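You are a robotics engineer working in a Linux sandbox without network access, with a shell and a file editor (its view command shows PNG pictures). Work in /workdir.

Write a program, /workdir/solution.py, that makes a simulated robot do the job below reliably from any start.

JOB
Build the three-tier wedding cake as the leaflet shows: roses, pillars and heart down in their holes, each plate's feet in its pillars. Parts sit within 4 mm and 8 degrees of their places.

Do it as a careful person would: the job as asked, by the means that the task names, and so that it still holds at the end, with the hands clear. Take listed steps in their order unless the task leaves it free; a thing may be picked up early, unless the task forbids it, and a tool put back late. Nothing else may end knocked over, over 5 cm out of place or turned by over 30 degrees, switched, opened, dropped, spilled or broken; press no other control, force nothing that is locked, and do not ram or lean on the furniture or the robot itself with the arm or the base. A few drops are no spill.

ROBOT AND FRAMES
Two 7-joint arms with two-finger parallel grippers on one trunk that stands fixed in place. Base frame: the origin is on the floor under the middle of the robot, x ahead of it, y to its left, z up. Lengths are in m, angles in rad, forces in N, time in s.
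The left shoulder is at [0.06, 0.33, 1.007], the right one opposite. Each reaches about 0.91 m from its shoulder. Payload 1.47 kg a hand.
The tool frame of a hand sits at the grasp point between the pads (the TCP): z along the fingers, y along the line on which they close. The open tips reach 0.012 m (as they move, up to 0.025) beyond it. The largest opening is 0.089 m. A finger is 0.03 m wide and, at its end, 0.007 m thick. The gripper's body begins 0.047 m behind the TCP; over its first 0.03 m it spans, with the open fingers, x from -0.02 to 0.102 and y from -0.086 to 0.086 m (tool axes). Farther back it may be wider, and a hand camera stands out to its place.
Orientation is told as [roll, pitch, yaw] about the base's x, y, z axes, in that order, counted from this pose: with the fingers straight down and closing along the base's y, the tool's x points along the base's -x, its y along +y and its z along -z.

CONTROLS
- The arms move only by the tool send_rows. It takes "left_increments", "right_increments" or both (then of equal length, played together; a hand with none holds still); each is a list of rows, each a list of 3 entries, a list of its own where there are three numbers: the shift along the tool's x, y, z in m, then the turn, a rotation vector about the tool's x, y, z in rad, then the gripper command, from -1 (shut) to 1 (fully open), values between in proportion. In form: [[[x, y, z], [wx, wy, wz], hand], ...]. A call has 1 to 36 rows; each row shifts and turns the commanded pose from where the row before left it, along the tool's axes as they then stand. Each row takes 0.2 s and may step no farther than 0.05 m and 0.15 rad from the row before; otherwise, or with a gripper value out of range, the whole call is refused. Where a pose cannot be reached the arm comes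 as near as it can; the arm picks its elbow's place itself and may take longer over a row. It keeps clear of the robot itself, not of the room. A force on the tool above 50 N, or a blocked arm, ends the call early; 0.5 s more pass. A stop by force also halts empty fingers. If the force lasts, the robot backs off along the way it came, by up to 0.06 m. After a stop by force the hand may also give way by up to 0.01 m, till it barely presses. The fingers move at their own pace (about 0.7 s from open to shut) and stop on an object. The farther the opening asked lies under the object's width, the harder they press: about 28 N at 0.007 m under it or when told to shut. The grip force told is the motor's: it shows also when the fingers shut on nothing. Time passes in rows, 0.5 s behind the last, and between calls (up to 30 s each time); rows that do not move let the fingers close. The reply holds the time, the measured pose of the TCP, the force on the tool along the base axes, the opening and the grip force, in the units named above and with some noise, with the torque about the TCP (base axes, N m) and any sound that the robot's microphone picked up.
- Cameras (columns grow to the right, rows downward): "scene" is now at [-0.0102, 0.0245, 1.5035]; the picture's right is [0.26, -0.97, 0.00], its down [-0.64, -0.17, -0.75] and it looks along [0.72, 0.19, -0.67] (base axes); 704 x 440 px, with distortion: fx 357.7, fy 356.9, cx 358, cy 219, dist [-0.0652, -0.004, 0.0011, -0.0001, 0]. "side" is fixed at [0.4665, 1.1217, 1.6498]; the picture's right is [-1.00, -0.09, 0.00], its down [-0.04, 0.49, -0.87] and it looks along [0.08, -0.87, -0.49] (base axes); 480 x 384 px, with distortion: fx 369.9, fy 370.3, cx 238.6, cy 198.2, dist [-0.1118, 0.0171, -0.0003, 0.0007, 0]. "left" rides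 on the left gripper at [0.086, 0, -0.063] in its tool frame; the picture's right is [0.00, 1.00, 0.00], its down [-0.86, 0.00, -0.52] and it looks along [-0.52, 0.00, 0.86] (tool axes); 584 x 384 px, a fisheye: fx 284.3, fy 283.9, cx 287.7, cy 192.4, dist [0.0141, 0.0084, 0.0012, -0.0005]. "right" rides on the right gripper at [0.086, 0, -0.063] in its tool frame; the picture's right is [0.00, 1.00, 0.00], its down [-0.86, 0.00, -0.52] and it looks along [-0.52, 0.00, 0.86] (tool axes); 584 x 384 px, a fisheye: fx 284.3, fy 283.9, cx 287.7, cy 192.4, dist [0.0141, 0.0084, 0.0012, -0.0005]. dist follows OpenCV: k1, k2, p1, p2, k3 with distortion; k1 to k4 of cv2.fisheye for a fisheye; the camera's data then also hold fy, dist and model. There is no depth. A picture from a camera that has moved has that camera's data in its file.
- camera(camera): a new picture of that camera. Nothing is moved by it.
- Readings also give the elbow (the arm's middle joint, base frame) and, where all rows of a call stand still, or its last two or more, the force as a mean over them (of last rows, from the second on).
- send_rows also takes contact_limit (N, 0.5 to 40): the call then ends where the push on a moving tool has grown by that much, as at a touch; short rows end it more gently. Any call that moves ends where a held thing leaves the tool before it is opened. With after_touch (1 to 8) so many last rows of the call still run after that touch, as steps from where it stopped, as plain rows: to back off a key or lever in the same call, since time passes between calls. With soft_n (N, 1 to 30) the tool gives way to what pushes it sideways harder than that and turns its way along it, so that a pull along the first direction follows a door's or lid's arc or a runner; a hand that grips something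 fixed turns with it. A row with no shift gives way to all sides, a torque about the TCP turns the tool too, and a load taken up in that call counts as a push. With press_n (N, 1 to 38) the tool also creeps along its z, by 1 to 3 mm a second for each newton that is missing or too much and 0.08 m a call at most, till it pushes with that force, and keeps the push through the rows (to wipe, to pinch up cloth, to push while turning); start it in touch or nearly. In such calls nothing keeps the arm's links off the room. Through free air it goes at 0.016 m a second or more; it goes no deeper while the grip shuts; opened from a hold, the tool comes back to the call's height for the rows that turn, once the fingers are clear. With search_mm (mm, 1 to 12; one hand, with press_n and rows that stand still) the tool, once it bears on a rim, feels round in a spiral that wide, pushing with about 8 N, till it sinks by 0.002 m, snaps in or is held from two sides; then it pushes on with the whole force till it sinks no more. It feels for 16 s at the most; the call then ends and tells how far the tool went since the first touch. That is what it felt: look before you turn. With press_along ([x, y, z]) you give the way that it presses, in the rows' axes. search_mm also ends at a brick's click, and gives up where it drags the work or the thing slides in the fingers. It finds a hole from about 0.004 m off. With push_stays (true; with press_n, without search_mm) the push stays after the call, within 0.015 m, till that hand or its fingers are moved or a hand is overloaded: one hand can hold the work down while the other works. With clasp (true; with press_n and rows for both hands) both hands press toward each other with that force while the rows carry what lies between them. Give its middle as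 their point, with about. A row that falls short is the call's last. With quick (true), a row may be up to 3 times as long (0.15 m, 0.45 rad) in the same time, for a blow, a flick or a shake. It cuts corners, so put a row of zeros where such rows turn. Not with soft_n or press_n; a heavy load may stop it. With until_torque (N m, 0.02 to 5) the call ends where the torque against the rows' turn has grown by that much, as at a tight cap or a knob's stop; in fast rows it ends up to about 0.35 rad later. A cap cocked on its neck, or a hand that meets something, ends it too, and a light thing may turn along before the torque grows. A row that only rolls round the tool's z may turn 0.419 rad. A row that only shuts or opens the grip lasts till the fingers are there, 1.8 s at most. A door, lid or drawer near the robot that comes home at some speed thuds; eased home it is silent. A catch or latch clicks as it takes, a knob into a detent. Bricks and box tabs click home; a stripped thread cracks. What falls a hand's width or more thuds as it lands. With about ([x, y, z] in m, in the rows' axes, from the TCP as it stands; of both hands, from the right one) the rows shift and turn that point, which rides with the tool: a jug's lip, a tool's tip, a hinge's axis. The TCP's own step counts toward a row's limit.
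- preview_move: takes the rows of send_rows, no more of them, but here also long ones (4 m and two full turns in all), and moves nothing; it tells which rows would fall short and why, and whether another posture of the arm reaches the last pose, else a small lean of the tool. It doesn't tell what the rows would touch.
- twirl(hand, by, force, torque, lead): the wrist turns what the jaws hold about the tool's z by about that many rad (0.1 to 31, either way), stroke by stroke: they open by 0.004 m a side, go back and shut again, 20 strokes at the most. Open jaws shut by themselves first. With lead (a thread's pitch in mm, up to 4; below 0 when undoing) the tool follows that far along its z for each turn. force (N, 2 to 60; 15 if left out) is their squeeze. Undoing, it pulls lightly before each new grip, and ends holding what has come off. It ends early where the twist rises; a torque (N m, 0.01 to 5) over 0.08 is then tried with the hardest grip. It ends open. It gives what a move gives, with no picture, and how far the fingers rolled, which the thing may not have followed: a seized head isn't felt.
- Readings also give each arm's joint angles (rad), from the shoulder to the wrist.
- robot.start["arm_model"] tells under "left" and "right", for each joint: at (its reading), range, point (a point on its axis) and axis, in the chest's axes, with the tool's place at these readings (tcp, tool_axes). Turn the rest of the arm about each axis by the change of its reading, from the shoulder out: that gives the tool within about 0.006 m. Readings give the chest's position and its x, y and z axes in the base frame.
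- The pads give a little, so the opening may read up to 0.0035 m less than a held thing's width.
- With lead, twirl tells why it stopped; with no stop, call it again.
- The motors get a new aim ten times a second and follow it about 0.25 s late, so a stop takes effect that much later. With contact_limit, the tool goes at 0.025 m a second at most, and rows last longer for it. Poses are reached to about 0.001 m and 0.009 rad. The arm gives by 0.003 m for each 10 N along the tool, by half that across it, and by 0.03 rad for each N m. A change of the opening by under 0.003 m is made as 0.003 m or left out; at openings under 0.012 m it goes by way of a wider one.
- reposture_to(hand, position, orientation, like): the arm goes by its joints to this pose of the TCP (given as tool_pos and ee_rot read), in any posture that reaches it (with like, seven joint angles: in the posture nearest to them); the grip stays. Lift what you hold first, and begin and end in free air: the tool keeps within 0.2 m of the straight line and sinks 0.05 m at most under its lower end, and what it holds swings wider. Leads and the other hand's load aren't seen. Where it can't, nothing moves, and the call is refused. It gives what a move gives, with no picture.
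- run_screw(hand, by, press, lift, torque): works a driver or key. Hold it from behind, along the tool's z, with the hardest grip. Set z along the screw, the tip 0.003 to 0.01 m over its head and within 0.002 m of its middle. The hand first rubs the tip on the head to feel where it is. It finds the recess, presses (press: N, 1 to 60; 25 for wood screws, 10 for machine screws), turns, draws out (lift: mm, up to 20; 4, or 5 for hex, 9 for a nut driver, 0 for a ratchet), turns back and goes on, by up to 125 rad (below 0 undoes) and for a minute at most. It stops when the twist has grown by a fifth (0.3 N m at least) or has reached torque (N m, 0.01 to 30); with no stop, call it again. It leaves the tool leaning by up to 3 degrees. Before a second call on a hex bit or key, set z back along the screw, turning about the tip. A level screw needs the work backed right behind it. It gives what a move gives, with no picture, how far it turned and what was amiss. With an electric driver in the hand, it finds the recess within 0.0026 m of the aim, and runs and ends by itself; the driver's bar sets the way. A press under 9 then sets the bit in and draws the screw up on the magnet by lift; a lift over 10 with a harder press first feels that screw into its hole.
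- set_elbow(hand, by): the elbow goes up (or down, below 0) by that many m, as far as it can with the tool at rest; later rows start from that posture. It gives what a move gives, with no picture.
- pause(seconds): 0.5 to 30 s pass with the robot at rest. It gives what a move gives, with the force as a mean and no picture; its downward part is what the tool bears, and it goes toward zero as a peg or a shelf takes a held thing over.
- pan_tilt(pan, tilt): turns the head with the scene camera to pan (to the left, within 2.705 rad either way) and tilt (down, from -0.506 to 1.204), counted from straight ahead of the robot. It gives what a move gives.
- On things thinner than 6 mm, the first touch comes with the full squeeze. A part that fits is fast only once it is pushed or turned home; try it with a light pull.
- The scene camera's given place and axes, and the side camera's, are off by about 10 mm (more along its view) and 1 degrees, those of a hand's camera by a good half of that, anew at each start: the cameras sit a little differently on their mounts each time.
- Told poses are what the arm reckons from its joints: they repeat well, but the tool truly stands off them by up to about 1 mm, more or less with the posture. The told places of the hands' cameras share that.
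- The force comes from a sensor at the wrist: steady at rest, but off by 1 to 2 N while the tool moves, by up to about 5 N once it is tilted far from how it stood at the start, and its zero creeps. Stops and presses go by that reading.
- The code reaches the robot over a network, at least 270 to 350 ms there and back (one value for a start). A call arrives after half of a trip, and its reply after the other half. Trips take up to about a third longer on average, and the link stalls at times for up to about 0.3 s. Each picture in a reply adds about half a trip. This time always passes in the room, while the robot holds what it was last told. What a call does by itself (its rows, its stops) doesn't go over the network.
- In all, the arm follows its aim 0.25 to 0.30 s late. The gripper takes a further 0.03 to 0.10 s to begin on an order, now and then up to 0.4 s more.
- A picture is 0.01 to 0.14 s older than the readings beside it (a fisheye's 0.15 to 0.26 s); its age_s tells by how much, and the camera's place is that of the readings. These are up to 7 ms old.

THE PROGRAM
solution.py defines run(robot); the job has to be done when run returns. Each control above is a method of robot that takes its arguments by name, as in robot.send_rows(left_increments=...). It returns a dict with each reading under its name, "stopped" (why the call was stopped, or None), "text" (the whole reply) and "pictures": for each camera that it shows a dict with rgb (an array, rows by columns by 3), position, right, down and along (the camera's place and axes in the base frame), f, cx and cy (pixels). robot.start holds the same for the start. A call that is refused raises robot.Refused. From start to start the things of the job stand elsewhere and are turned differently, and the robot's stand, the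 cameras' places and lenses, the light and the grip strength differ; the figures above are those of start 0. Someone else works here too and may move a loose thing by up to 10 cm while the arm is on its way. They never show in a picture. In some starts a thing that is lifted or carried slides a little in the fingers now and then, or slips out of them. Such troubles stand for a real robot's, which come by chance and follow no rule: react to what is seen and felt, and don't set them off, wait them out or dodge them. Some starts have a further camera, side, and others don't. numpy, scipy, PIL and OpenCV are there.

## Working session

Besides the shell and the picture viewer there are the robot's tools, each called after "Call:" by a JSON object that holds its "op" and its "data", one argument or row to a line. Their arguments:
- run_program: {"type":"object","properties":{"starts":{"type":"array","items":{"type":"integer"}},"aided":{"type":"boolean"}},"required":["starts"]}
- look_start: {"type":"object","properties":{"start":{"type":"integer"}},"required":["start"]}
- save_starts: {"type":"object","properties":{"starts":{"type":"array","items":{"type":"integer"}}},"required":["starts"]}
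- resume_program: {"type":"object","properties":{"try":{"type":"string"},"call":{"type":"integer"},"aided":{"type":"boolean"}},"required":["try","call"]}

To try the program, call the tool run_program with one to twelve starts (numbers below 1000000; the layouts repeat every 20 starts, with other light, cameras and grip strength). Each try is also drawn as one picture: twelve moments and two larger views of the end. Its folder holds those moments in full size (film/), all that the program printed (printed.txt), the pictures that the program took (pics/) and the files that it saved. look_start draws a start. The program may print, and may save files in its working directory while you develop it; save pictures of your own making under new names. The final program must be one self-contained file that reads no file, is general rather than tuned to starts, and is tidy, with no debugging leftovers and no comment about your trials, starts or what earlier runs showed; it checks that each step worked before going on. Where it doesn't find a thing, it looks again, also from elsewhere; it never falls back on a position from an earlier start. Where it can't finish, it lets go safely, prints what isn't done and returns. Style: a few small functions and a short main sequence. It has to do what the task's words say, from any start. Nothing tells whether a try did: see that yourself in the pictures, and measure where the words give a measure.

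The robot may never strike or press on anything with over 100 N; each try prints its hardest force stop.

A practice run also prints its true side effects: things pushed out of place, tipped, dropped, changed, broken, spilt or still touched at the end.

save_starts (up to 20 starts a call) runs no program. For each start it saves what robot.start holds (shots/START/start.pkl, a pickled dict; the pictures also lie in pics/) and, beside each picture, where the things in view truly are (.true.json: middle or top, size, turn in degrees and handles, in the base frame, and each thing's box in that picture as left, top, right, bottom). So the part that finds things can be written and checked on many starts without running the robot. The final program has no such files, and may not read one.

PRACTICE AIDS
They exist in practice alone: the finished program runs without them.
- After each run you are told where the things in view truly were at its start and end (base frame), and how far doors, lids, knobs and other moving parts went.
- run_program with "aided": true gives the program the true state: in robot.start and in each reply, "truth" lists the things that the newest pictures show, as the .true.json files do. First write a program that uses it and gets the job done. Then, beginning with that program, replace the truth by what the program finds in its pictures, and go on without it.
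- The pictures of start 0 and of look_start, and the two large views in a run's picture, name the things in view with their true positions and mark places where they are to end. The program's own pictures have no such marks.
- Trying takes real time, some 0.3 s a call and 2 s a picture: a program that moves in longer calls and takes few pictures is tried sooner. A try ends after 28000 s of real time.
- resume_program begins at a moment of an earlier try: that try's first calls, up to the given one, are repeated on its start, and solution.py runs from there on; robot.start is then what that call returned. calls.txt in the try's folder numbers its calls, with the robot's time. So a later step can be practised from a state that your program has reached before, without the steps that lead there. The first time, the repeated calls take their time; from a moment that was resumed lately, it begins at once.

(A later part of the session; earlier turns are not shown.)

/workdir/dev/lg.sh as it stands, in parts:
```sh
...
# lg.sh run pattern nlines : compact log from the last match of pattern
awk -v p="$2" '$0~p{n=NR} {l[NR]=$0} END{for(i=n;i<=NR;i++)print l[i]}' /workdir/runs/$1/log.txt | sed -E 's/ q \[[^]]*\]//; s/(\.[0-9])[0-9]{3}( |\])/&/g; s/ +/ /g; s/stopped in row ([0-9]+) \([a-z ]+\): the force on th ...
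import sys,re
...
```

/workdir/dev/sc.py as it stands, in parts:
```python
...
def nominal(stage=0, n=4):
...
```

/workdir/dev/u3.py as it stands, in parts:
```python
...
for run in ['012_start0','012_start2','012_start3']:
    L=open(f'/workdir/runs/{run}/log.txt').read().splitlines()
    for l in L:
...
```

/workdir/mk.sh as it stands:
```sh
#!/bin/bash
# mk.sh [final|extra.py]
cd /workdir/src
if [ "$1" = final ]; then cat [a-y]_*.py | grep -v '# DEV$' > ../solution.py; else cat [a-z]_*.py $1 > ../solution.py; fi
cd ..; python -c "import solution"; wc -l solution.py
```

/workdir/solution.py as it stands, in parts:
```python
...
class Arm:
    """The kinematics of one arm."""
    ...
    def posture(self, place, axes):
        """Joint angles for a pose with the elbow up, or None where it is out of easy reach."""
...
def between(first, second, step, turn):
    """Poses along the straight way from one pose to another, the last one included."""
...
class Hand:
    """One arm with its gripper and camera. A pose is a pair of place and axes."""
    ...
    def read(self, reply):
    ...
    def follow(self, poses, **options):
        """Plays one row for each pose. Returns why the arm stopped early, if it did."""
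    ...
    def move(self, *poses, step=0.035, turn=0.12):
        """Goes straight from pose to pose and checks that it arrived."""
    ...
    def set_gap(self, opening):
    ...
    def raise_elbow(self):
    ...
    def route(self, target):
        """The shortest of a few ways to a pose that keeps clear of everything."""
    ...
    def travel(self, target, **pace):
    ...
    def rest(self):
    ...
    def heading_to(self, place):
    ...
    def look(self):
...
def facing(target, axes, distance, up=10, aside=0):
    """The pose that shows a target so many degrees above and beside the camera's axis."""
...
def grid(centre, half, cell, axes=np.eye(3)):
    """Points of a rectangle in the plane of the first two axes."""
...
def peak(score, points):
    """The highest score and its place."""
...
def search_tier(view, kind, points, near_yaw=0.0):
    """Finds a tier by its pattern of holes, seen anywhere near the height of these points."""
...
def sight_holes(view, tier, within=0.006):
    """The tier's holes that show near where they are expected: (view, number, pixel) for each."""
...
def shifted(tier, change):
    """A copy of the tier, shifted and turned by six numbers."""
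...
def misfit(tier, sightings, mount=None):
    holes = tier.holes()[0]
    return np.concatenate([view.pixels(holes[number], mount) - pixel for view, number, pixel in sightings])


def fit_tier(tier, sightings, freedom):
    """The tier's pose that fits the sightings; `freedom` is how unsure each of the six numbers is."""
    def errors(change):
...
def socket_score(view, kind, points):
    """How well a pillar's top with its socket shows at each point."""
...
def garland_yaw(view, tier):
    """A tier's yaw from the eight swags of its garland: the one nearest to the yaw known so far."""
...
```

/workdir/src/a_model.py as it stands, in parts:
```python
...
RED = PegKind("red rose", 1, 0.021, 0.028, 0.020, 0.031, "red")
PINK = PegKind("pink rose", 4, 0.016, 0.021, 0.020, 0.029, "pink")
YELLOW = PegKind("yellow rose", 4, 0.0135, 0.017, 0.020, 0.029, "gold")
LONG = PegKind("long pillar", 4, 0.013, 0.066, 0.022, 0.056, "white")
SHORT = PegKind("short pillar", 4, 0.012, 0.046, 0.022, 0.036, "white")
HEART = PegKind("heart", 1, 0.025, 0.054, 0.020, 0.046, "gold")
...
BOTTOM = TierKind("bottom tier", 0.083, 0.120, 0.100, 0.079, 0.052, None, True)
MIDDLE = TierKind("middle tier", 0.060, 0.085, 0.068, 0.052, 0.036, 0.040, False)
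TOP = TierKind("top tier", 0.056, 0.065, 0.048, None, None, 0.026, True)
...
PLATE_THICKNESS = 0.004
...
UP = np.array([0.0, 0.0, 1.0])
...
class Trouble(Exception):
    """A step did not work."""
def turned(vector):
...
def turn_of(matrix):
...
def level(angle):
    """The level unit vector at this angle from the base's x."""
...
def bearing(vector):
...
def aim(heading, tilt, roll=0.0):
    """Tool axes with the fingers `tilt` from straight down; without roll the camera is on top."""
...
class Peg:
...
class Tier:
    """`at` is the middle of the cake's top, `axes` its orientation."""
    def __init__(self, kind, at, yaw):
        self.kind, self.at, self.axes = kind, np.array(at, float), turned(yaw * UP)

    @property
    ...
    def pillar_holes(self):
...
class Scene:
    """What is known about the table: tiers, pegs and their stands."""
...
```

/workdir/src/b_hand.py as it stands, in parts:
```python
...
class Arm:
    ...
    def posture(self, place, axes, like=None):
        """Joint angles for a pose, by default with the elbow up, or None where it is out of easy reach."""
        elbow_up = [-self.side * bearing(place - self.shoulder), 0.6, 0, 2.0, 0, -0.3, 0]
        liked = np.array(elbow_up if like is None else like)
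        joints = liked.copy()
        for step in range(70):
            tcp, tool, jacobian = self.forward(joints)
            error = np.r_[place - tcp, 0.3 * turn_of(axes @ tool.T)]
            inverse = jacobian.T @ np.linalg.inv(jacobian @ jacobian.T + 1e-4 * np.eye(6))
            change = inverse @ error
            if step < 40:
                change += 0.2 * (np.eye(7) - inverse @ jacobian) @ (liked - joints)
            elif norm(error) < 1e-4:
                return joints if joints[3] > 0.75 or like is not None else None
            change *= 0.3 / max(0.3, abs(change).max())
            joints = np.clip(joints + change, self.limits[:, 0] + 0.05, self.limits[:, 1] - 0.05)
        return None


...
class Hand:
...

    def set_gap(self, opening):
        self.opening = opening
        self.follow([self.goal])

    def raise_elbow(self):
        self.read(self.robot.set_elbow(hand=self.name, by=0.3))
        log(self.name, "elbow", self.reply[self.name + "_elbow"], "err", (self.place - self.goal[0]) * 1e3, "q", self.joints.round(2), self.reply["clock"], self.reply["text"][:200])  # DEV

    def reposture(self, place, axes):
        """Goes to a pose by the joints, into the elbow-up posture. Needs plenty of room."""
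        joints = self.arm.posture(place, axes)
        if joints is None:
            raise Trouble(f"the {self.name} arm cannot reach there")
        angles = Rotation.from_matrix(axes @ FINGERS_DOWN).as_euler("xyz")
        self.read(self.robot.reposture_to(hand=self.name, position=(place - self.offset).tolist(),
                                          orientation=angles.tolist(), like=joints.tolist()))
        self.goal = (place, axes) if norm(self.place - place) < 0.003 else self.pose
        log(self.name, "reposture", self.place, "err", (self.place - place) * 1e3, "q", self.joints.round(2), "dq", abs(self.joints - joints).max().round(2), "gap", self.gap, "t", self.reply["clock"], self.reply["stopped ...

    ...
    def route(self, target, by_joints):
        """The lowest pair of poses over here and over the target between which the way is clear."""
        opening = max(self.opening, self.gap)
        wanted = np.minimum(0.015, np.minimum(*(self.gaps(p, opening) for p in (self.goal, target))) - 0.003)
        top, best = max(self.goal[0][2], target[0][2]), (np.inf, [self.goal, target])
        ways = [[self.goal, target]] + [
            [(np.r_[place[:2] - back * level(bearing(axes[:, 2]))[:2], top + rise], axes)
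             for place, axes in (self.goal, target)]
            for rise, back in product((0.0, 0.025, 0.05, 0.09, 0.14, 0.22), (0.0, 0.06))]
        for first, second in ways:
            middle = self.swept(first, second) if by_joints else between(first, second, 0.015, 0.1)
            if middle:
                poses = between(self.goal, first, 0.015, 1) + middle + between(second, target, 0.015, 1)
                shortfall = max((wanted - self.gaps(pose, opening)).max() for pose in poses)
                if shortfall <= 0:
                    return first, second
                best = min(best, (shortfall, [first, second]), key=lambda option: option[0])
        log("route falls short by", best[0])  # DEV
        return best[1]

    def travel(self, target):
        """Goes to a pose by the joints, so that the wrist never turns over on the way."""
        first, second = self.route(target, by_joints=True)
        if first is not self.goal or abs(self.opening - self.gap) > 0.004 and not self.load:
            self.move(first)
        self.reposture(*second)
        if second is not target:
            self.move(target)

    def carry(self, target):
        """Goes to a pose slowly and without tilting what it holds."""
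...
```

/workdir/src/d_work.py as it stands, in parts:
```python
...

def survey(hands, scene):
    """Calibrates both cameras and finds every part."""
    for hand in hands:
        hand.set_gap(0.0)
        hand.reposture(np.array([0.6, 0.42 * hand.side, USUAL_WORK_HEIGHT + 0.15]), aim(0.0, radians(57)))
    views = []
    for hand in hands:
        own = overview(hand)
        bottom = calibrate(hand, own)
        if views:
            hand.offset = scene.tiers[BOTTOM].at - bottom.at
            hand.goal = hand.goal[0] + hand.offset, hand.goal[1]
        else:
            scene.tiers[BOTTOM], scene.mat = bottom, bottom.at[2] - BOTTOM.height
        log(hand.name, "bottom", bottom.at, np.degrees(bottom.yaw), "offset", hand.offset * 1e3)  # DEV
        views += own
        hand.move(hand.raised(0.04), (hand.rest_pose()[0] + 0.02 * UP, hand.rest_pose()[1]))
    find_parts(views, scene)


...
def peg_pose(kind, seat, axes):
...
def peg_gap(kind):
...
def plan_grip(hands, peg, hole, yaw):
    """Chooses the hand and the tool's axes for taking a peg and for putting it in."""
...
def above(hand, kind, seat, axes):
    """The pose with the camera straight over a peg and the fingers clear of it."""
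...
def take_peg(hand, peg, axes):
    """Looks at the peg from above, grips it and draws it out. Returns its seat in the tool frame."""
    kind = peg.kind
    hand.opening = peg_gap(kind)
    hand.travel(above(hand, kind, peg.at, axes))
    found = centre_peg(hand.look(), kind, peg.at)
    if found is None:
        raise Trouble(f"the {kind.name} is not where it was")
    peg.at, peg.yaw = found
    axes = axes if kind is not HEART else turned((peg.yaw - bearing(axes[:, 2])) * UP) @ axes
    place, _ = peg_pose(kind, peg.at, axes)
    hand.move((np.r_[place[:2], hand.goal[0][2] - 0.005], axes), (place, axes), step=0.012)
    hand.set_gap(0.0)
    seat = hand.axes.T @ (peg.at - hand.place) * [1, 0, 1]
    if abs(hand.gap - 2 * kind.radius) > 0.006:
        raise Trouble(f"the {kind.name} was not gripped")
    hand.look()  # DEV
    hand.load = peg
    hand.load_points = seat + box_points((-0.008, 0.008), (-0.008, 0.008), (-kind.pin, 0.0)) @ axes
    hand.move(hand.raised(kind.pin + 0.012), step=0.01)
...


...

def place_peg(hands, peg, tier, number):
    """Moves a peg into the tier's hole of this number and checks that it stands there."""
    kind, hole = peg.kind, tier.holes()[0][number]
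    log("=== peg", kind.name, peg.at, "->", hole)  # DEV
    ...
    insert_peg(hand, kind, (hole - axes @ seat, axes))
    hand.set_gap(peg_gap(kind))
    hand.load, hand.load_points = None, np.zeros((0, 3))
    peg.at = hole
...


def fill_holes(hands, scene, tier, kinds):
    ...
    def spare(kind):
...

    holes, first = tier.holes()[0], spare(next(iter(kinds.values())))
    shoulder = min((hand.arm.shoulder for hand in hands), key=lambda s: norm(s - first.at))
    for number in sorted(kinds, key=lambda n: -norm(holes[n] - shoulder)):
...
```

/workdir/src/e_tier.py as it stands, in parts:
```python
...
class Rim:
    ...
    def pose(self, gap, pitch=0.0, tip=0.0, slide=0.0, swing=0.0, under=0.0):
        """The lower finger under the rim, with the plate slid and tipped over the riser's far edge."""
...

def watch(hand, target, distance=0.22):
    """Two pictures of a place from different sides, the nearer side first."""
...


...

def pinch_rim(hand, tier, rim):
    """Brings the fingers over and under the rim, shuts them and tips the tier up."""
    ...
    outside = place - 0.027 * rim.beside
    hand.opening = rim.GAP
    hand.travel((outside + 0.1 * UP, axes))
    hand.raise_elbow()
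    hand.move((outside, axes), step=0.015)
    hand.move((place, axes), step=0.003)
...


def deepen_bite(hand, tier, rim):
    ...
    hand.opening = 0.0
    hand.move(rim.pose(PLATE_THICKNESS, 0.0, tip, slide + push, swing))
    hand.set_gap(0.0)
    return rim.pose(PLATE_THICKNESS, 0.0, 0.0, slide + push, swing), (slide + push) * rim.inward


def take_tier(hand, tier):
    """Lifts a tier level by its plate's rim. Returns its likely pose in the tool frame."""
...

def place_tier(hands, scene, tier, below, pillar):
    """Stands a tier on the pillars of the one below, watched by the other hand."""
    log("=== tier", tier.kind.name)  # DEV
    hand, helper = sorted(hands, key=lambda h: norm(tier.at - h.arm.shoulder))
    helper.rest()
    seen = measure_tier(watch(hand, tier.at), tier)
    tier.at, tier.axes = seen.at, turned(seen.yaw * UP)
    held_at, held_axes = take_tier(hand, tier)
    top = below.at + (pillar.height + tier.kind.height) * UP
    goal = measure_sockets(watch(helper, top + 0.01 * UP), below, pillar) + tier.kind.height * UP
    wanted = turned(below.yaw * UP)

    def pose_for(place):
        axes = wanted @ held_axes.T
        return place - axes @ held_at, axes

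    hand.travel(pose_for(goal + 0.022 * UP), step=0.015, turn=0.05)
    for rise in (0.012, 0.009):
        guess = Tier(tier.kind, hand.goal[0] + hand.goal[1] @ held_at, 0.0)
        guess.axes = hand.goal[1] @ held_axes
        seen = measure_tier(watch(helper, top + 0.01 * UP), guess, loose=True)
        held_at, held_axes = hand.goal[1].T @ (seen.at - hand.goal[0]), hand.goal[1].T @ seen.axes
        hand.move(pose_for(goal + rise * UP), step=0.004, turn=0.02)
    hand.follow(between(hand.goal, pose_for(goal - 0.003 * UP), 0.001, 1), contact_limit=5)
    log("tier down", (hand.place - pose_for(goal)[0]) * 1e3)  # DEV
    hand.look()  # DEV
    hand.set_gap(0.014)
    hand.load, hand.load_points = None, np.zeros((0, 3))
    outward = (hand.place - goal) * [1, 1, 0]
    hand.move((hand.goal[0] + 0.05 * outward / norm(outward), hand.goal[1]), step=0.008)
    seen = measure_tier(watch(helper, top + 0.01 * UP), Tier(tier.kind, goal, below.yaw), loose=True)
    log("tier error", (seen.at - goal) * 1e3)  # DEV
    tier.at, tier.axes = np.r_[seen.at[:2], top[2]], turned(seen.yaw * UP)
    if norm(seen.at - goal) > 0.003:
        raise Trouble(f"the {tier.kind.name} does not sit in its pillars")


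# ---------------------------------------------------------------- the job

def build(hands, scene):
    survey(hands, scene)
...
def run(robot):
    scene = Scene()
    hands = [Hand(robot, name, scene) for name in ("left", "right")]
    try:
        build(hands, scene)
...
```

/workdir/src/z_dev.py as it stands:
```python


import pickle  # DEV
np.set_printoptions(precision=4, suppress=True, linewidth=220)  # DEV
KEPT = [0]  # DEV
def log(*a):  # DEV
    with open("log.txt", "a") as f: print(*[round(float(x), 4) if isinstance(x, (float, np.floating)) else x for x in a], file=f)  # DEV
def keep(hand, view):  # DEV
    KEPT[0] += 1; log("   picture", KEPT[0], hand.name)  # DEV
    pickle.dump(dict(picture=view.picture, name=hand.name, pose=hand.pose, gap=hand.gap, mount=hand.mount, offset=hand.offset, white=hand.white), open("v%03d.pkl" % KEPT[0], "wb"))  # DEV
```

View /workdir/dev/m.png

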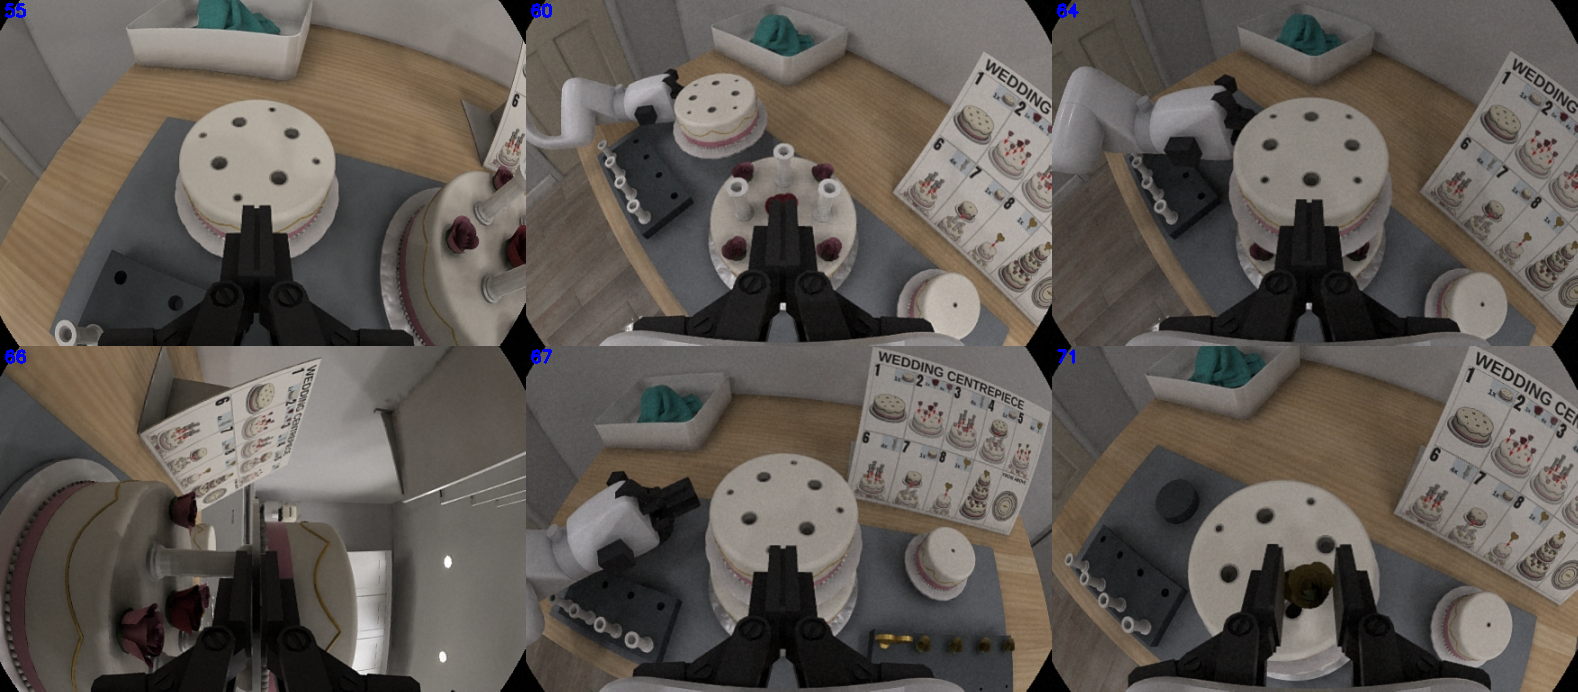

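```bash
cd /workdir; python - <<'E'
p='src/e_tier.py'; s=open(p).read()
old=s[s.index('def watch(hand, target'):s.index('def pinch_rim')]
new='''def watch(hand, target):
    """Takes up a pose that shows a tier's top at this place, and looks."""
    hand.set_gap(0.0)
    hand.travel(facing(target, aim(hand.heading_to(target), radians(52)), 0.21, up=13))
    return hand.look()


def measure_tier(view, tier, loose=False):
    """A tier's pose from a view of it. Only a loose one may lean or stand at another height."""
    rough = search_tier(view, tier.kind, grid(tier.at, 0.11, 0.001), tier.yaw) if tier.kind.pillars else None
    if rough:
        tier = shifted(tier, np.r_[(rough.at - tier.at) * [1, 1, loose], 0, 0, rough.yaw - tier.yaw])
    rise, lean = (0.005, 0.05) if loose and rough else (0.0002, 1e-4)
    for within in (0.007 if rough else 0.02, 0.004):
        sightings = sight_holes(view, tier, within)
        if not sightings:
            raise Trouble(f"the {tier.kind.name} is not where it should be")
        tier = fit_tier(tier, sightings, np.array([0.01, 0.01, rise, lean, lean, 0.05]))
    if not tier.kind.pillars:
        tier.axes = turned((garland_yaw(view, tier) - tier.yaw) * UP) @ tier.axes
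    log("measured", tier.kind.name, tier.at, np.degrees(turn_of(tier.axes)), len(sightings), abs(misfit(tier, sightings)).max())  # DEV
    return tier


def measure_sockets(view, below, pillar):
    """The middle of the four pillars' tops."""
    shifts = grid(pillar.height * UP, 0.026, 0.0003)
    score = np.mean([socket_score(view, pillar, hole + shifts) for hole in below.pillar_holes()], axis=0)
    value, shift = peak(score * (norm(shifts[..., :2], axis=-1) < 0.01), shifts)
    log("sockets", value, shift * 1e3)  # DEV
    if value < 0.35:
        raise Trouble(f"the {pillar.name}s are not where they should be")
    return below.at + shift


'''
s=s.replace(old,new)
s=s.replace('''    hand.opening = rim.GAP
    hand.travel((outside + 0.1 * UP, axes))
    hand.raise_elbow()
''','''    hand.set_gap(rim.GAP)
    hand.travel((outside + 0.1 * UP, axes))
''')
old=s[s.index('def place_tier'):s.index('# ---------------------------------------------------------------- the job')]
new='''def place_tier(hands, scene, tier, below, pillar):
    """Stands a tier on the pillars of the one below, watched by the other hand."""
    if tier.placed: return  # DEV
    log("=== tier", tier.kind.name)  # DEV
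    hand, helper = sorted(hands, key=lambda h: norm(tier.at - h.arm.shoulder))
    helper.rest()
    seen = measure_tier(watch(hand, tier.at), tier)
    tier.at, tier.axes = seen.at, turned(seen.yaw * UP)
    held_at, held_axes = take_tier(hand, tier)
    top = below.at + (pillar.height + tier.kind.height) * UP
    goal = measure_sockets(watch(helper, top - 0.005 * UP), below, pillar) + tier.kind.height * UP
    wanted = turned(below.yaw * UP)

    def pose_for(place):
        axes = wanted @ held_axes.T
        return place - axes @ held_at, axes

    hand.carry(pose_for(goal + 0.022 * UP))
    for rise in (0.012, 0.009):
        guess = Tier(tier.kind, hand.place + hand.axes @ held_at, 0.0)
        guess.axes = hand.axes @ held_axes
        seen = measure_tier(helper.look(), guess, loose=True)
        log("  off guess", (seen.at - guess.at) * 1e3)  # DEV
        hand.look()  # DEV
        held_at, held_axes = hand.axes.T @ (seen.at - hand.place), hand.axes.T @ seen.axes
        hand.move(pose_for(goal + rise * UP), step=0.004, turn=0.02)
    hand.follow(between(hand.goal, pose_for(goal - 0.003 * UP), 0.001, 1), contact_limit=5)
    log("tier down", (hand.place - pose_for(goal)[0]) * 1e3)  # DEV
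    hand.look()  # DEV
    hand.set_gap(0.014)
    hand.load, hand.load_points = None, np.zeros((0, 3))
    outward = (hand.place - goal) * [1, 1, 0]
    hand.move((hand.goal[0] + 0.05 * outward / norm(outward), hand.goal[1]), step=0.008)
    hand.look()  # DEV
    seen = measure_tier(helper.look(), Tier(tier.kind, goal, below.yaw), loose=True)
    log("tier error", (seen.at - goal) * 1e3)  # DEV
    tier.at, tier.axes = np.r_[seen.at[:2], top[2]], turned(seen.yaw * UP)
    if norm(seen.at - goal) > 0.004:
        raise Trouble(f"the {tier.kind.name} does not sit in its pillars")
    tier.placed = True
    checkpoint(hands, tier.kind.name)  # DEV


'''
s=s.replace(old,new)
s=s.replace('''    survey(hands, scene)
''','''    if not scene.tiers: survey(hands, scene)
''')
s=s.replace('''    hands = [Hand(robot, name, scene) for name in ("left", "right")]
''','''    hands = resumed(robot) if RESUME else [Hand(robot, name, scene) for name in ("left", "right")]
    scene = hands[0].scene
''')
open(p,'w').write(s)
p='src/a_model.py'; s=open(p).read()
s=s.replace('''        self.kind, self.at, self.axes = kind, np.array(at, float), turned(yaw * UP)
''','''        self.kind, self.at, self.axes, self.placed = kind, np.array(at, float), turned(yaw * UP), False
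''')
open(p,'w').write(s)
p='src/d_work.py'; s=open(p).read()
s=s.replace('''    holes, first = tier.holes()[0], spare(next(iter(kinds.values())))
''','''    holes = tier.holes()[0]
    kinds = {n: k for n, k in kinds.items() if all(norm(p.at - holes[n]) > 0.008 for p in scene.pegs)}
    if not kinds:
        return
    first = spare(next(iter(kinds.values())))
''')
s=s.replace('''        place_peg(hands, peg, tier, number)
''','''        place_peg(hands, peg, tier, number)
    checkpoint(hands, peg.kind.name)  # DEV
''')
s=s.replace('''    hand.opening = peg_gap(kind)
    hand.travel(above''','''    hand.opening = peg_gap(kind)
    hand.travel(above''')
open(p,'w').write(s)
p='src/z_dev.py'; s=open(p).read()
s+='''RESUME = None  # DEV
def checkpoint(hands, name):  # DEV
    sc = hands[0].scene  # DEV
    d = dict(mat=sc.mat, stands=sc.stands, tiers=[(t.kind.name, t.at, t.axes, t.placed) for t in sc.tiers.values()], pegs=[(p.kind.name, p.at, p.yaw, p.placed) for p in sc.pegs],  # DEV
             hands=[(h.mount, h.offset, h.white, h.opening, h.arm.__dict__, {k: v for k, v in h.reply.items() if k != "pictures"}) for h in hands])  # DEV
    pickle.dump(d, open("state_%s.pkl" % name.replace(" ", "_"), "wb")); log("CHECKPOINT", name, max(h.reply["clock"] for h in hands))  # DEV
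def resumed(robot):  # DEV
    import base64; d = pickle.loads(base64.b64decode(RESUME)); sc = Scene(); sc.mat, sc.stands = d["mat"], d["stands"]  # DEV
    K = {k.name: k for k in (RED, PINK, YELLOW, LONG, SHORT, HEART, BOTTOM, MIDDLE, TOP)}  # DEV
    for n, at, axes, placed in d["tiers"]: t = sc.tiers[K[n]] = Tier(K[n], at, 0); t.axes, t.placed = axes, placed  # DEV
    for n, at, yaw, placed in d["pegs"]: p = Peg(K[n], at); p.yaw, p.placed = yaw, placed; sc.pegs.append(p)  # DEV
    hands, reply = [], robot.pause(seconds=0.5)  # DEV
    for name, (mount, offset, white, opening, arm, _) in zip(("left", "right"), d["hands"]):  # DEV
        h = Hand.__new__(Hand); h.robot, h.name, h.scene, h.mount, h.offset, h.white, h.opening = robot, name, sc, mount, offset, white, opening  # DEV
        h.arm = Arm.__new__(Arm); h.arm.__dict__ = arm; h.side = h.arm.side; h.load, h.load_points = None, np.zeros((0, 3)); h.read(reply); h.goal = h.pose; hands.append(h)  # DEV
    return hands  # DEV
'''
open(p,'w').write(s)
open('dev/res.sh','w').write('''#!/bin/bash
# res.sh RUN name : builds solution.py to resume from the checkpoint; prints the call number
cd /workdir; ./mk.sh $3
python - <<E
import base64,re
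n="$2"; d='runs/$1/'
open('solution.py','a').write('RESUME = %r\\n' % base64.b64encode(open(d+'state_%s.pkl'%n,'rb').read()))
t=[float(l.split()[-1]) for l in open(d+'log.txt') if l.startswith('CHECKPOINT '+n.replace('_',' '))][-1]
print([l.strip() for l in open(d+'calls.txt') if abs(float(l.split()[1])-t)<0.06])
E
''')
E
chmod +x dev/res.sh; sed -i 's/ open(.solution.py.,.a.).write(.RESUME = %r$//' dev/res.sh; cat dev/res.sh; ./mk.sh
cat > dev/plan.py <<'E'
import sys,time; sys.path.insert(0,'/workdir/dev')
from sc import *
from solution import *
np.set_printoptions(precision=2,suppress=True,linewidth=200)
sc,hands=nominal(1)
m=sc.tiers[MIDDLE]
def show(peg,hole):
    t=time.time(); g=plan_grip(hands,peg,hole,0.0)
    h=g.hand
    a=above(h,peg.kind,peg.at,g.pick); h.goal=a; h.joints=h.arm.posture(*a); h.opening=h.gap=0.03
    b=peg_pose(peg.kind,hole+0.035*UP-0.075*level(bearing(g.put[:,2])),g.put)
    w=h.route(b,True)
    print('  q pick',h.joints,'put',h.arm.posture(*peg_pose(peg.kind,hole,g.put)),'route',w[0][0],w[1][0],round(time.time()-t,1))
    peg.at=hole; peg.placed=True
holes=m.holes()[0]
for ks,idx in ((sc.pegs[9:13],range(4)),(sc.pegs[13:17],range(4,8))):
    sh=hands[1 if ks[0].kind is YELLOW else 0].arm.shoulder
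    for p,n in zip(ks,sorted(idx,key=lambda n:-norm(holes[n]-sh))): show(p,holes[n])
t=sc.tiers[TOP]; t.at=m.at+[0,0,0.102]
show(sc.pegs[-1],t.at)
for h in hands:
    for tg in (m.at-0.005*UP,t.at-0.005*UP):
        p=facing(tg, aim(h.heading_to(tg), radians(52)), 0.21, up=13); print(h.name,p[0],h.arm.posture(*p))
E
python dev/plan.py
```

```text
  File "<stdin>", line 140
    open('dev/res.sh','w').write('''#!/bin/bash
                                 ^
SyntaxError: unterminated triple-quoted string literal (detected at line 148)
bash: syntax error near unexpected token `('
bash: `chmod +x dev/res.sh; sed -i 's/ open(.solution.py.,.a.).write(.RESUME = %r$//' dev/res.sh; cat dev/res.sh; ./mk.sh'
```

```bash
cd /workdir; cat > /tmp/ed1.py <<'EOF'
p='src/e_tier.py'; s=open(p).read()
old=s[s.index('def watch(hand, target'):s.index('def pinch_rim')]
new='''def watch(hand, target):
    """Takes up a pose that shows a tier's top at this place, and looks."""
    hand.set_gap(0.0)
    hand.travel(facing(target, aim(hand.heading_to(target), radians(52)), 0.21, up=13))
    return hand.look()


def measure_tier(view, tier, loose=False):
    """A tier's pose from a view of it. Only a loose one may lean or stand at another height."""
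    rough = search_tier(view, tier.kind, grid(tier.at, 0.11, 0.001), tier.yaw) if tier.kind.pillars else None
    if rough:
        tier = shifted(tier, np.r_[(rough.at - tier.at) * [1, 1, loose], 0, 0, rough.yaw - tier.yaw])
    rise, lean = (0.005, 0.05) if loose and rough else (0.0002, 1e-4)
    for within in (0.007 if rough else 0.02, 0.004):
        sightings = sight_holes(view, tier, within)
        if not sightings:
            raise Trouble(f"the {tier.kind.name} is not where it should be")
        tier = fit_tier(tier, sightings, np.array([0.01, 0.01, rise, lean, lean, 0.05]))
    if not tier.kind.pillars:
        tier.axes = turned((garland_yaw(view, tier) - tier.yaw) * UP) @ tier.axes
    log("measured", tier.kind.name, tier.at, np.degrees(turn_of(tier.axes)), len(sightings), abs(misfit(tier, sightings)).max())  # DEV
    return tier


def measure_sockets(view, below, pillar):
    """The middle of the four pillars' tops."""
    shifts = grid(pillar.height * UP, 0.026, 0.0003)
    score = np.mean([socket_score(view, pillar, hole + shifts) for hole in below.pillar_holes()], axis=0)
    value, shift = peak(score * (norm(shifts[..., :2], axis=-1) < 0.01), shifts)
    log("sockets", value, shift * 1e3)  # DEV
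    if value < 0.35:
        raise Trouble(f"the {pillar.name}s are not where they should be")
    return below.at + shift


'''
s=s.replace(old,new)
s=s.replace('''    hand.opening = rim.GAP
    hand.travel((outside + 0.1 * UP, axes))
    hand.raise_elbow()
''','''    hand.set_gap(rim.GAP)
    hand.travel((outside + 0.1 * UP, axes))
''')
old=s[s.index('def place_tier'):s.index('# ---------------------------------------------------------------- the job')]
new='''def place_tier(hands, scene, tier, below, pillar):
    """Stands a tier on the pillars of the one below, watched by the other hand."""
    if tier.placed: return  # DEV
    log("=== tier", tier.kind.name)  # DEV
    hand, helper = sorted(hands, key=lambda h: norm(tier.at - h.arm.shoulder))
    helper.rest()
    seen = measure_tier(watch(hand, tier.at), tier)
    tier.at, tier.axes = seen.at, turned(seen.yaw * UP)
    held_at, held_axes = take_tier(hand, tier)
    top = below.at + (pillar.height + tier.kind.height) * UP
    goal = measure_sockets(watch(helper, top - 0.005 * UP), below, pillar) + tier.kind.height * UP
    wanted = turned(below.yaw * UP)

    def pose_for(place):
        axes = wanted @ held_axes.T
        return place - axes @ held_at, axes

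    hand.carry(pose_for(goal + 0.022 * UP))
    for rise in (0.012, 0.009):
        guess = Tier(tier.kind, hand.place + hand.axes @ held_at, 0.0)
        guess.axes = hand.axes @ held_axes
        seen = measure_tier(helper.look(), guess, loose=True)
        log("  off guess", (seen.at - guess.at) * 1e3)  # DEV
        hand.look()  # DEV
        held_at, held_axes = hand.axes.T @ (seen.at - hand.place), hand.axes.T @ seen.axes
        hand.move(pose_for(goal + rise * UP), step=0.004, turn=0.02)
    hand.follow(between(hand.goal, pose_for(goal - 0.003 * UP), 0.001, 1), contact_limit=5)
    log("tier down", (hand.place - pose_for(goal)[0]) * 1e3)  # DEV
    hand.look()  # DEV
    hand.set_gap(0.014)
    hand.load, hand.load_points = None, np.zeros((0, 3))
    outward = (hand.place - goal) * [1, 1, 0]
    hand.move((hand.goal[0] + 0.05 * outward / norm(outward), hand.goal[1]), step=0.008)
    hand.look()  # DEV
    seen = measure_tier(helper.look(), Tier(tier.kind, goal, below.yaw), loose=True)
    log("tier error", (seen.at - goal) * 1e3)  # DEV
    tier.at, tier.axes = np.r_[seen.at[:2], top[2]], turned(seen.yaw * UP)
    if norm(seen.at - goal) > 0.004:
        raise Trouble(f"the {tier.kind.name} does not sit in its pillars")
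    tier.placed = True
    checkpoint(hands, tier.kind.name)  # DEV


'''
s=s.replace(old,new)
s=s.replace('''    survey(hands, scene)
''','''    if not scene.tiers: survey(hands, scene)
''')
s=s.replace('''    hands = [Hand(robot, name, scene) for name in ("left", "right")]
''','''    hands = resumed(robot) if RESUME else [Hand(robot, name, scene) for name in ("left", "right")]
    scene = hands[0].scene
''')
open(p,'w').write(s)
p='src/a_model.py'; s=open(p).read()
s=s.replace('''        self.kind, self.at, self.axes = kind, np.array(at, float), turned(yaw * UP)
''','''        self.kind, self.at, self.axes, self.placed = kind, np.array(at, float), turned(yaw * UP), False
''')
open(p,'w').write(s)
p='src/d_work.py'; s=open(p).read()
s=s.replace('''    holes, first = tier.holes()[0], spare(next(iter(kinds.values())))
''','''    holes = tier.holes()[0]
    kinds = {n: k for n, k in kinds.items() if all(norm(p.at - holes[n]) > 0.008 for p in scene.pegs)}
    if not kinds:
        return
    first = spare(next(iter(kinds.values())))
''')
s=s.replace('''        place_peg(hands, peg, tier, number)
''','''        place_peg(hands, peg, tier, number)
    checkpoint(hands, peg.kind.name)  # DEV
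''')
open(p,'w').write(s)
p='src/z_dev.py'; s=open(p).read()
s+='''RESUME = None  # DEV
def checkpoint(hands, name):  # DEV
    sc = hands[0].scene  # DEV
    d = dict(mat=sc.mat, stands=sc.stands, tiers=[(t.kind.name, t.at, t.axes, t.placed) for t in sc.tiers.values()], pegs=[(p.kind.name, p.at, p.yaw, p.placed) for p in sc.pegs],  # DEV
             hands=[(h.mount, h.offset, h.white, h.opening, h.arm.__dict__) for h in hands])  # DEV
    pickle.dump(d, open("state_%s.pkl" % name.replace(" ", "_"), "wb")); log("CHECKPOINT", name, max(h.reply["clock"] for h in hands))  # DEV
def resumed(robot):  # DEV
    import base64; d = pickle.loads(base64.b64decode(RESUME)); sc = Scene(); sc.mat, sc.stands = d["mat"], d["stands"]  # DEV
    K = {k.name: k for k in (RED, PINK, YELLOW, LONG, SHORT, HEART, BOTTOM, MIDDLE, TOP)}  # DEV
    for n, at, axes, placed in d["tiers"]: t = sc.tiers[K[n]] = Tier(K[n], at, 0); t.axes, t.placed = axes, placed  # DEV
    for n, at, yaw, placed in d["pegs"]: p = Peg(K[n], at); p.yaw, p.placed = yaw, placed; sc.pegs.append(p)  # DEV
    hands, reply = [], robot.pause(seconds=0.5)  # DEV
    for name, (mount, offset, white, opening, arm) in zip(("left", "right"), d["hands"]):  # DEV
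        h = Hand.__new__(Hand); h.robot, h.name, h.scene, h.mount, h.offset, h.white, h.opening = robot, name, sc, mount, offset, white, opening  # DEV
        h.arm = Arm.__new__(Arm); h.arm.__dict__ = arm; h.side = h.arm.side; h.load, h.load_points = None, np.zeros((0, 3)); h.read(reply); h.goal = h.pose; hands.append(h)  # DEV
    return hands  # DEV
'''
open(p,'w').write(s)
EOF
python /tmp/ed1.py
cat > dev/res.py <<'EOF'
import base64,sys,os
run,n=sys.argv[1:3]; d=f'/workdir/runs/{run}/'
os.system('cd /workdir; ./mk.sh '+' '.join(sys.argv[3:]))
open('/workdir/solution.py','a').write('RESUME = %r\n' % base64.b64encode(open(d+'state_%s.pkl'%n,'rb').read()))
t=[float(l.split()[-1]) for l in open(d+'log.txt') if l.startswith('CHECKPOINT '+n.replace('_',' '))][-1]
print([l.strip() for l in open(d+'calls.txt') if abs(float(l.split()[1])-t)<0.06])
EOF
./mk.sh
cat > dev/plan.py <<'EOF'
import sys,time; sys.path.insert(0,'/workdir/dev')
from sc import *
from solution import *
np.set_printoptions(precision=2,suppress=True,linewidth=200)
sc,hands=nominal(1)
m=sc.tiers[MIDDLE]
def show(peg,hole):
    t=time.time(); g=plan_grip(hands,peg,hole,0.0)
    h=g.hand
    a=above(h,peg.kind,peg.at,g.pick); h.goal=a; h.joints=h.arm.posture(*a); h.opening=h.gap=0.03
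    b=peg_pose(peg.kind,hole+0.035*UP-0.075*level(bearing(g.put[:,2])),g.put)
    w=h.route(b,True)
    print('  q pick',h.joints,'put',h.arm.posture(*peg_pose(peg.kind,hole,g.put)),'route',w[0][0],w[1][0],round(time.time()-t,1))
    peg.at=hole; peg.placed=True
holes=m.holes()[0]
for ks,idx in ((sc.pegs[9:13],range(4)),(sc.pegs[13:17],range(4,8))):
    sh=hands[1 if ks[0].kind is YELLOW else 0].arm.shoulder
    for p,n in zip(ks,sorted(idx,key=lambda n:-norm(holes[n]-sh))): show(p,holes[n])
t=sc.tiers[TOP]; t.at=m.at+[0,0,0.102]
show(sc.pegs[-1],t.at)
for h in hands:
    for tg in (m.at-0.005*UP,t.at-0.005*UP):
        p=facing(tg, aim(h.heading_to(tg), radians(52)), 0.21, up=13); print(h.name,p[0],h.arm.posture(*p))
EOF
python dev/plan.py
```

```text
1103 solution.py
plan right [57.   18.39 25.38] 0.539 0.4343
  q pick [ 0.09  0.73  0.06  2.1  -0.2  -0.69  0.02] put [ 0.44  0.87 -0.    1.24  0.    0.04  0.  ] route [ 0.7  -0.19  1.01] [ 0.75 -0.    1.01] 0.2
plan right [57.    7.15 30.17] 0.4343 0.4343
  q pick [ 0.13  0.71  0.    2.15  0.   -0.72 -0.  ] put [ 0.53  0.78 -0.    1.39  0.   -0.03  0.  ] route [ 0.7  -0.25  1.01] [0.7  0.04 1.01] 0.2
plan right [57.    1.79 23.57] 0.4343 0.4343
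  q pick [ 0.03  0.7   0.    2.17  0.   -0.73 -0.  ] put [ 0.41  0.63 -0.    1.66  0.   -0.14  0.  ] route [ 0.7  -0.31  0.82] [ 0.7  -0.05  1.01] 0.1
plan right [57.   -3.6  28.75] 0.4343 0.4343
  q pick [-0.06  0.71  0.    2.17  0.   -0.72 -0.  ] put [ 0.5   0.55 -0.    1.78  0.   -0.19  0.  ] route [ 0.7  -0.37  0.82] [ 0.65 -0.01  1.01] 0.1
plan left [ 57.   -12.17   0.65] 0.0 0.5114
  q pick [ 0.21  0.51 -0.    2.45  0.   -0.81 -0.  ] put [ 1.02  0.89 -0.81  1.42  0.04  0.16  0.69] route [0.56 0.22 1.02] [0.66 0.01 1.02] 0.3
plan left [ 57.   -11.95 -19.96] 0.1047 0.2306
  q pick [-0.01  0.5   0.02  2.47 -0.21 -0.82  0.03] put [ 0.35  0.64 -0.    1.62  0.   -0.11  0.  ] route [0.62 0.27 0.84] [0.72 0.09 1.02] 0.1
plan left [ 57.     0.4  -36.87] 0.0 0.2094
  q pick [-0.01  0.49 -0.    2.49  0.   -0.83 -0.  ] put [-0.08  0.64  0.57  1.74 -0.17 -0.11 -0.24] route [0.62 0.33 0.84] [0.68 0.06 1.02] 0.1
plan left [57.    6.75 -3.3 ] 0.0 0.6685
  q pick [-0.12  0.49 -0.    2.48  0.   -0.83 -0.  ] put [ 1.13  0.68 -0.83  1.81  0.23 -0.07  0.37] route [0.62 0.4  0.84] [0.67 0.07 1.02] 0.2
plan right [75.  0.  0.] 0.3705 0.4707
  q pick [ 0.55  0.96 -0.1   1.81  0.57 -0.94 -0.13] put [ 1.32  1.03 -1.23  1.46  0.26  0.04  0.73] route [ 0.74 -0.13  1.15] [0.69 0.04 1.15] 0.5
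left [0.67 0.08 1.01] [ 0.39  0.21 -0.    2.12 -0.   -0.1   0.  ]
left [0.67 0.08 1.11] [ 0.39  0.08 -0.    1.98 -0.    0.18  0.  ]
right [ 0.67 -0.02  1.01] [ 0.47  0.3  -0.    2.   -0.   -0.07  0.  ]
right [ 0.67 -0.02  1.11] [ 0.47  0.17  0.    1.86 -0.    0.2   0.  ]
```

```bash
cd /workdir; cat > /tmp/ed2.py <<'EOF'
p='src/b_hand.py'; s=open(p).read()
old=s[s.index("        top, best = max(self.goal[0][2]"):s.index("        for first, second in ways:")]
new='''        low, best = min(self.goal[0][2], target[0][2]), (np.inf, [self.goal, target])
        ways = [[self.goal, target]] + [
            [(np.r_[place[:2] - back * level(bearing(axes[:, 2]))[:2], max(place[2], low + rise)], axes)
             for place, axes in (self.goal, target)]
            for rise, back in product(np.arange(0.03, 0.45, 0.035), (0.0, 0.06))]
'''
s=s.replace(old,new)
s=s.replace('''        if first is not self.goal or abs(self.opening - self.gap) > 0.004 and not self.load:
            self.move(first)
        self.reposture(*second)
        if second is not target:
            self.move(target)
''','''        if norm(first[0] - self.goal[0]) > 0.001:
            self.move(first)
        self.reposture(*second)
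        if norm(second[0] - target[0]) > 0.001:
            self.move(target)
''')
s=s.replace('''    def set_gap(self, opening):
        self.opening = opening
        self.follow([self.goal])
''','''    def set_gap(self, opening):
        if opening != self.opening:
            self.opening = opening
            self.follow([self.goal])
''')
s=s.replace("change += 0.2 * (np.eye(7) - inverse @ jacobian) @ (liked - joints)","change += 0.2 * (np.eye(7) - inverse @ jacobian) @ ((liked - joints) * [2, 1, 3, 1, 0.7, 1, 0.3])")
old=s[s.index("    def raise_elbow(self):"):s.index("    def reposture(self")]
s=s.replace(old,'')
open(p,'w').write(s)
p='src/d_work.py'; s=open(p).read()
s=s.replace('''    hand.opening = peg_gap(kind)
    hand.travel(above''','''    hand.set_gap(peg_gap(kind))
    hand.travel(above''')
open(p,'w').write(s)
p='src/e_tier.py'; s=open(p).read()
s=s.replace('''    hand.move(rim.pose(PLATE_THICKNESS, 0.0, tip, slide + push, swing))
    hand.set_gap(0.0)
''','''    hand.move(rim.pose(PLATE_THICKNESS, 0.0, tip, slide + push, swing))
    hand.follow([hand.goal])
''')
open(p,'w').write(s)
EOF
python /tmp/ed2.py; ./mk.sh; python dev/plan.py | grep -v ^plan
```

```text
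1100 solution.py
  q pick [ 0.13  0.73  0.01  2.1  -0.24 -0.69  0.08] put [ 0.44  0.87 -0.    1.24 -0.    0.04  0.  ] route [ 0.65 -0.21  0.85] [ 0.7  -0.03  1.01] 0.3
  q pick [ 0.13  0.71  0.    2.15  0.   -0.72 -0.  ] put [ 0.53  0.78 -0.    1.39 -0.   -0.03  0.  ] route [ 0.64 -0.26  0.85] [0.65 0.01 1.01] 0.3
  q pick [ 0.03  0.7   0.    2.17  0.   -0.73 -0.  ] put [ 0.41  0.63 -0.    1.66  0.   -0.14  0.  ] route [ 0.7  -0.31  0.82] [ 0.7  -0.05  1.01] 0.1
  q pick [-0.06  0.71  0.    2.17  0.   -0.72 -0.  ] put [ 0.5   0.55 -0.    1.78  0.   -0.19 -0.  ] route [ 0.7  -0.37  0.82] [ 0.65 -0.01  1.01] 0.1
  q pick [ 0.21  0.51 -0.    2.45  0.   -0.81 -0.  ] put [ 0.64  0.73 -0.29  1.34 -0.94  0.3   1.32] route [0.56 0.22 0.88] [0.66 0.01 1.02] 0.4
  q pick [ 0.03  0.5  -0.01  2.47 -0.23 -0.83  0.05] put [ 0.35  0.64 -0.    1.62 -0.   -0.11  0.  ] route [0.62 0.27 0.84] [0.72 0.09 1.02] 0.1
  q pick [-0.01  0.49 -0.    2.49  0.   -0.83 -0.  ] put [-0.07  0.63  0.58  1.74 -0.06 -0.11 -0.34] route [0.62 0.33 0.84] [0.68 0.06 1.02] 0.2
  q pick [-0.12  0.49 -0.    2.48  0.   -0.83 -0.  ] put [ 1.1   0.66 -0.83  1.82  0.   -0.07  0.57] route [0.62 0.4  0.84] [0.67 0.07 1.02] 0.2
  q pick [ 0.47  0.96  0.01  1.8   0.57 -0.97 -0.21] put [ 1.01  0.69 -0.73  1.35 -1.22  0.26  1.75] route [ 0.74 -0.13  1.16] [0.69 0.04 1.16] 2.2
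left [0.67 0.08 1.01] [ 0.39  0.21 -0.    2.12 -0.   -0.1   0.  ]
left [0.67 0.08 1.11] [ 0.39  0.08 -0.    1.98 -0.    0.18  0.  ]
right [ 0.67 -0.02  1.01] [ 0.47  0.3  -0.    2.   -0.   -0.07  0.  ]
right [ 0.67 -0.02  1.11] [ 0.47  0.17  0.    1.86 -0.    0.2   0.  ]
```

```bash
cd /workdir; sed -i 's/((liked - joints) \* \[2, 1, 3, 1, 0.7, 1, 0.3\])/(liked - joints)/' src/b_hand.py; ./mk.sh
```

```text
1100 solution.py
```

Call:
{"op": "run_program", "data": {
  "starts": [3,5]
}}

```text
start 3: the program ran to its end; ended at 634 s after 380 calls; force stops 0; side effects: none; picture: runs/024_start3/film.png
truly, at the start (base frame, m): bottom cake tier middle [0.776, 0.03, 0.779], turned -92.0 degrees; pink sugar rose middle [0.614, -0.37, 0.762], turned -92.0 degrees; pink sugar rose middle [0.615, -0.31, 0.762], turned -92.0 degrees; pink sugar rose middle [0.617, -0.25, 0.762], turned -92.0 degrees; pink sugar rose middle [0.619, -0.19, 0.762], turned -92.0 degrees; large red sugar rose middle [0.621, -0.13, 0.765], turned -92.0 degrees; long pillar middle [0.686, 0.208, 0.783], turned -92.0 degrees; long pillar middle [0.688, 0.27, 0.783], turned -92.0 degrees; long pillar middle [0.69, 0.332, 0.783], turned -92.0 degrees; long pillar middle [0.692, 0.394, 0.783], turned -92.0 degrees; middle cake tier middle [0.829, 0.294, 0.79], turned -92.0 degrees; small yellow sugar rose middle [0.684, -0.372, 0.76], turned -92.0 degrees; small yellow sugar rose middle [0.685, -0.312, 0.76], turned -92.0 degrees; small yellow sugar rose middle [0.687, -0.252, 0.76], turned -92.0 degrees; small yellow sugar rose middle [0.689, -0.192, 0.76], turned -92.0 degrees; short pillar middle [0.621, 0.21, 0.773], turned -92.0 degrees
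truly, at the end (base frame, m): bottom cake tier middle [0.776, 0.03, 0.779], turned -92.0 degrees; pink sugar rose middle [0.696, 0.033, 0.822], turned -58.0 degrees; pink sugar rose middle [0.773, -0.048, 0.822], turned -74.0 degrees; pink sugar rose middle [0.779, 0.11, 0.822], turned -69.0 degrees; pink sugar rose middle [0.855, 0.028, 0.822], turned -87.0 degrees; large red sugar rose middle [0.776, 0.03, 0.825], turned -84.0 degrees; long pillar middle [0.812, -0.007, 0.843], turned -118.0 degrees; long pillar middle [0.814, 0.066, 0.843], turned -105.0 degrees; long pillar middle [0.738, -0.005, 0.843], turned -119.0 degrees; long pillar middle [0.741, 0.068, 0.843], turned -120.0 degrees; middle cake tier middle [0.776, 0.031, 0.913], turned -92.0 degrees; small yellow sugar rose middle [0.723, 0.034, 0.945], turned -59.0 degrees; small yellow sugar rose middle [0.774, -0.02, 0.945], turned -70.0 degrees; small yellow sugar rose middle [0.777, 0.084, 0.945], turned -70.0 degrees; small yellow sugar rose middle [0.827, 0.03, 0.945], turned -97.0 degrees; short pillar middle [0.8, 0.005, 0.958], turned -102.0 degrees
The cake is not finished: it found no way there; nothing moved

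start 5: the program ran to its end; ended at 701 s after 409 calls; force stops 0; side effects: none; picture: runs/024_start5/film.png
truly, at the start (base frame, m): bottom cake tier middle [0.777, 0.035, 0.779], turned -90.0 degrees; pink sugar rose middle [0.627, -0.37, 0.762], turned -90.0 degrees; pink sugar rose middle [0.627, -0.31, 0.762], turned -90.0 degrees; pink sugar rose middle [0.627, -0.25, 0.762], turned -90.0 degrees; pink sugar rose middle [0.627, -0.19, 0.762], turned -90.0 degrees; large red sugar rose middle [0.627, -0.13, 0.765], turned -90.0 degrees; long pillar middle [0.682, 0.21, 0.783], turned -90.0 degrees; long pillar middle [0.682, 0.272, 0.783], turned -90.0 degrees; long pillar middle [0.682, 0.334, 0.783], turned -90.0 degrees; long pillar middle [0.682, 0.396, 0.783], turned -90.0 degrees; middle cake tier middle [0.822, 0.3, 0.79], turned -90.0 degrees; small yellow sugar rose middle [0.697, -0.37, 0.76], turned -90.0 degrees; small yellow sugar rose middle [0.697, -0.31, 0.76], turned -90.0 degrees; small yellow sugar rose middle [0.697, -0.25, 0.76], turned -90.0 degrees; small yellow sugar rose middle [0.697, -0.19, 0.76], turned -90.0 degrees; short pillar middle [0.617, 0.21, 0.773], turned -90.0 degrees
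truly, at the end (base frame, m): bottom cake tier middle [0.777, 0.035, 0.779], turned -90.0 degrees; pink sugar rose middle [0.698, 0.035, 0.822], turned -54.0 degrees; pink sugar rose middle [0.777, -0.044, 0.822], turned -71.0 degrees; pink sugar rose middle [0.777, 0.114, 0.822], turned -69.0 degrees; pink sugar rose middle [0.856, 0.034, 0.822], turned -79.0 degrees; large red sugar rose middle [0.777, 0.035, 0.825], turned -80.0 degrees; long pillar middle [0.814, -0.002, 0.843], turned -115.0 degrees; long pillar middle [0.814, 0.072, 0.843], turned -110.0 degrees; long pillar middle [0.74, -0.002, 0.843], turned -116.0 degrees; long pillar middle [0.741, 0.072, 0.843], turned -118.0 degrees; middle cake tier middle [0.778, 0.034, 0.913], turned -90.0 degrees; small yellow sugar rose middle [0.726, 0.035, 0.945], turned -56.0 degrees; small yellow sugar rose middle [0.777, -0.018, 0.945], turned -69.0 degrees; small yellow sugar rose middle [0.778, 0.087, 0.945], turned -71.0 degrees; small yellow sugar rose middle [0.83, 0.035, 0.945], turned -97.0 degrees; short pillar middle [0.803, 0.008, 0.958], turned -100.0 degrees
The cake is not finished: the heart is not where it was
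```

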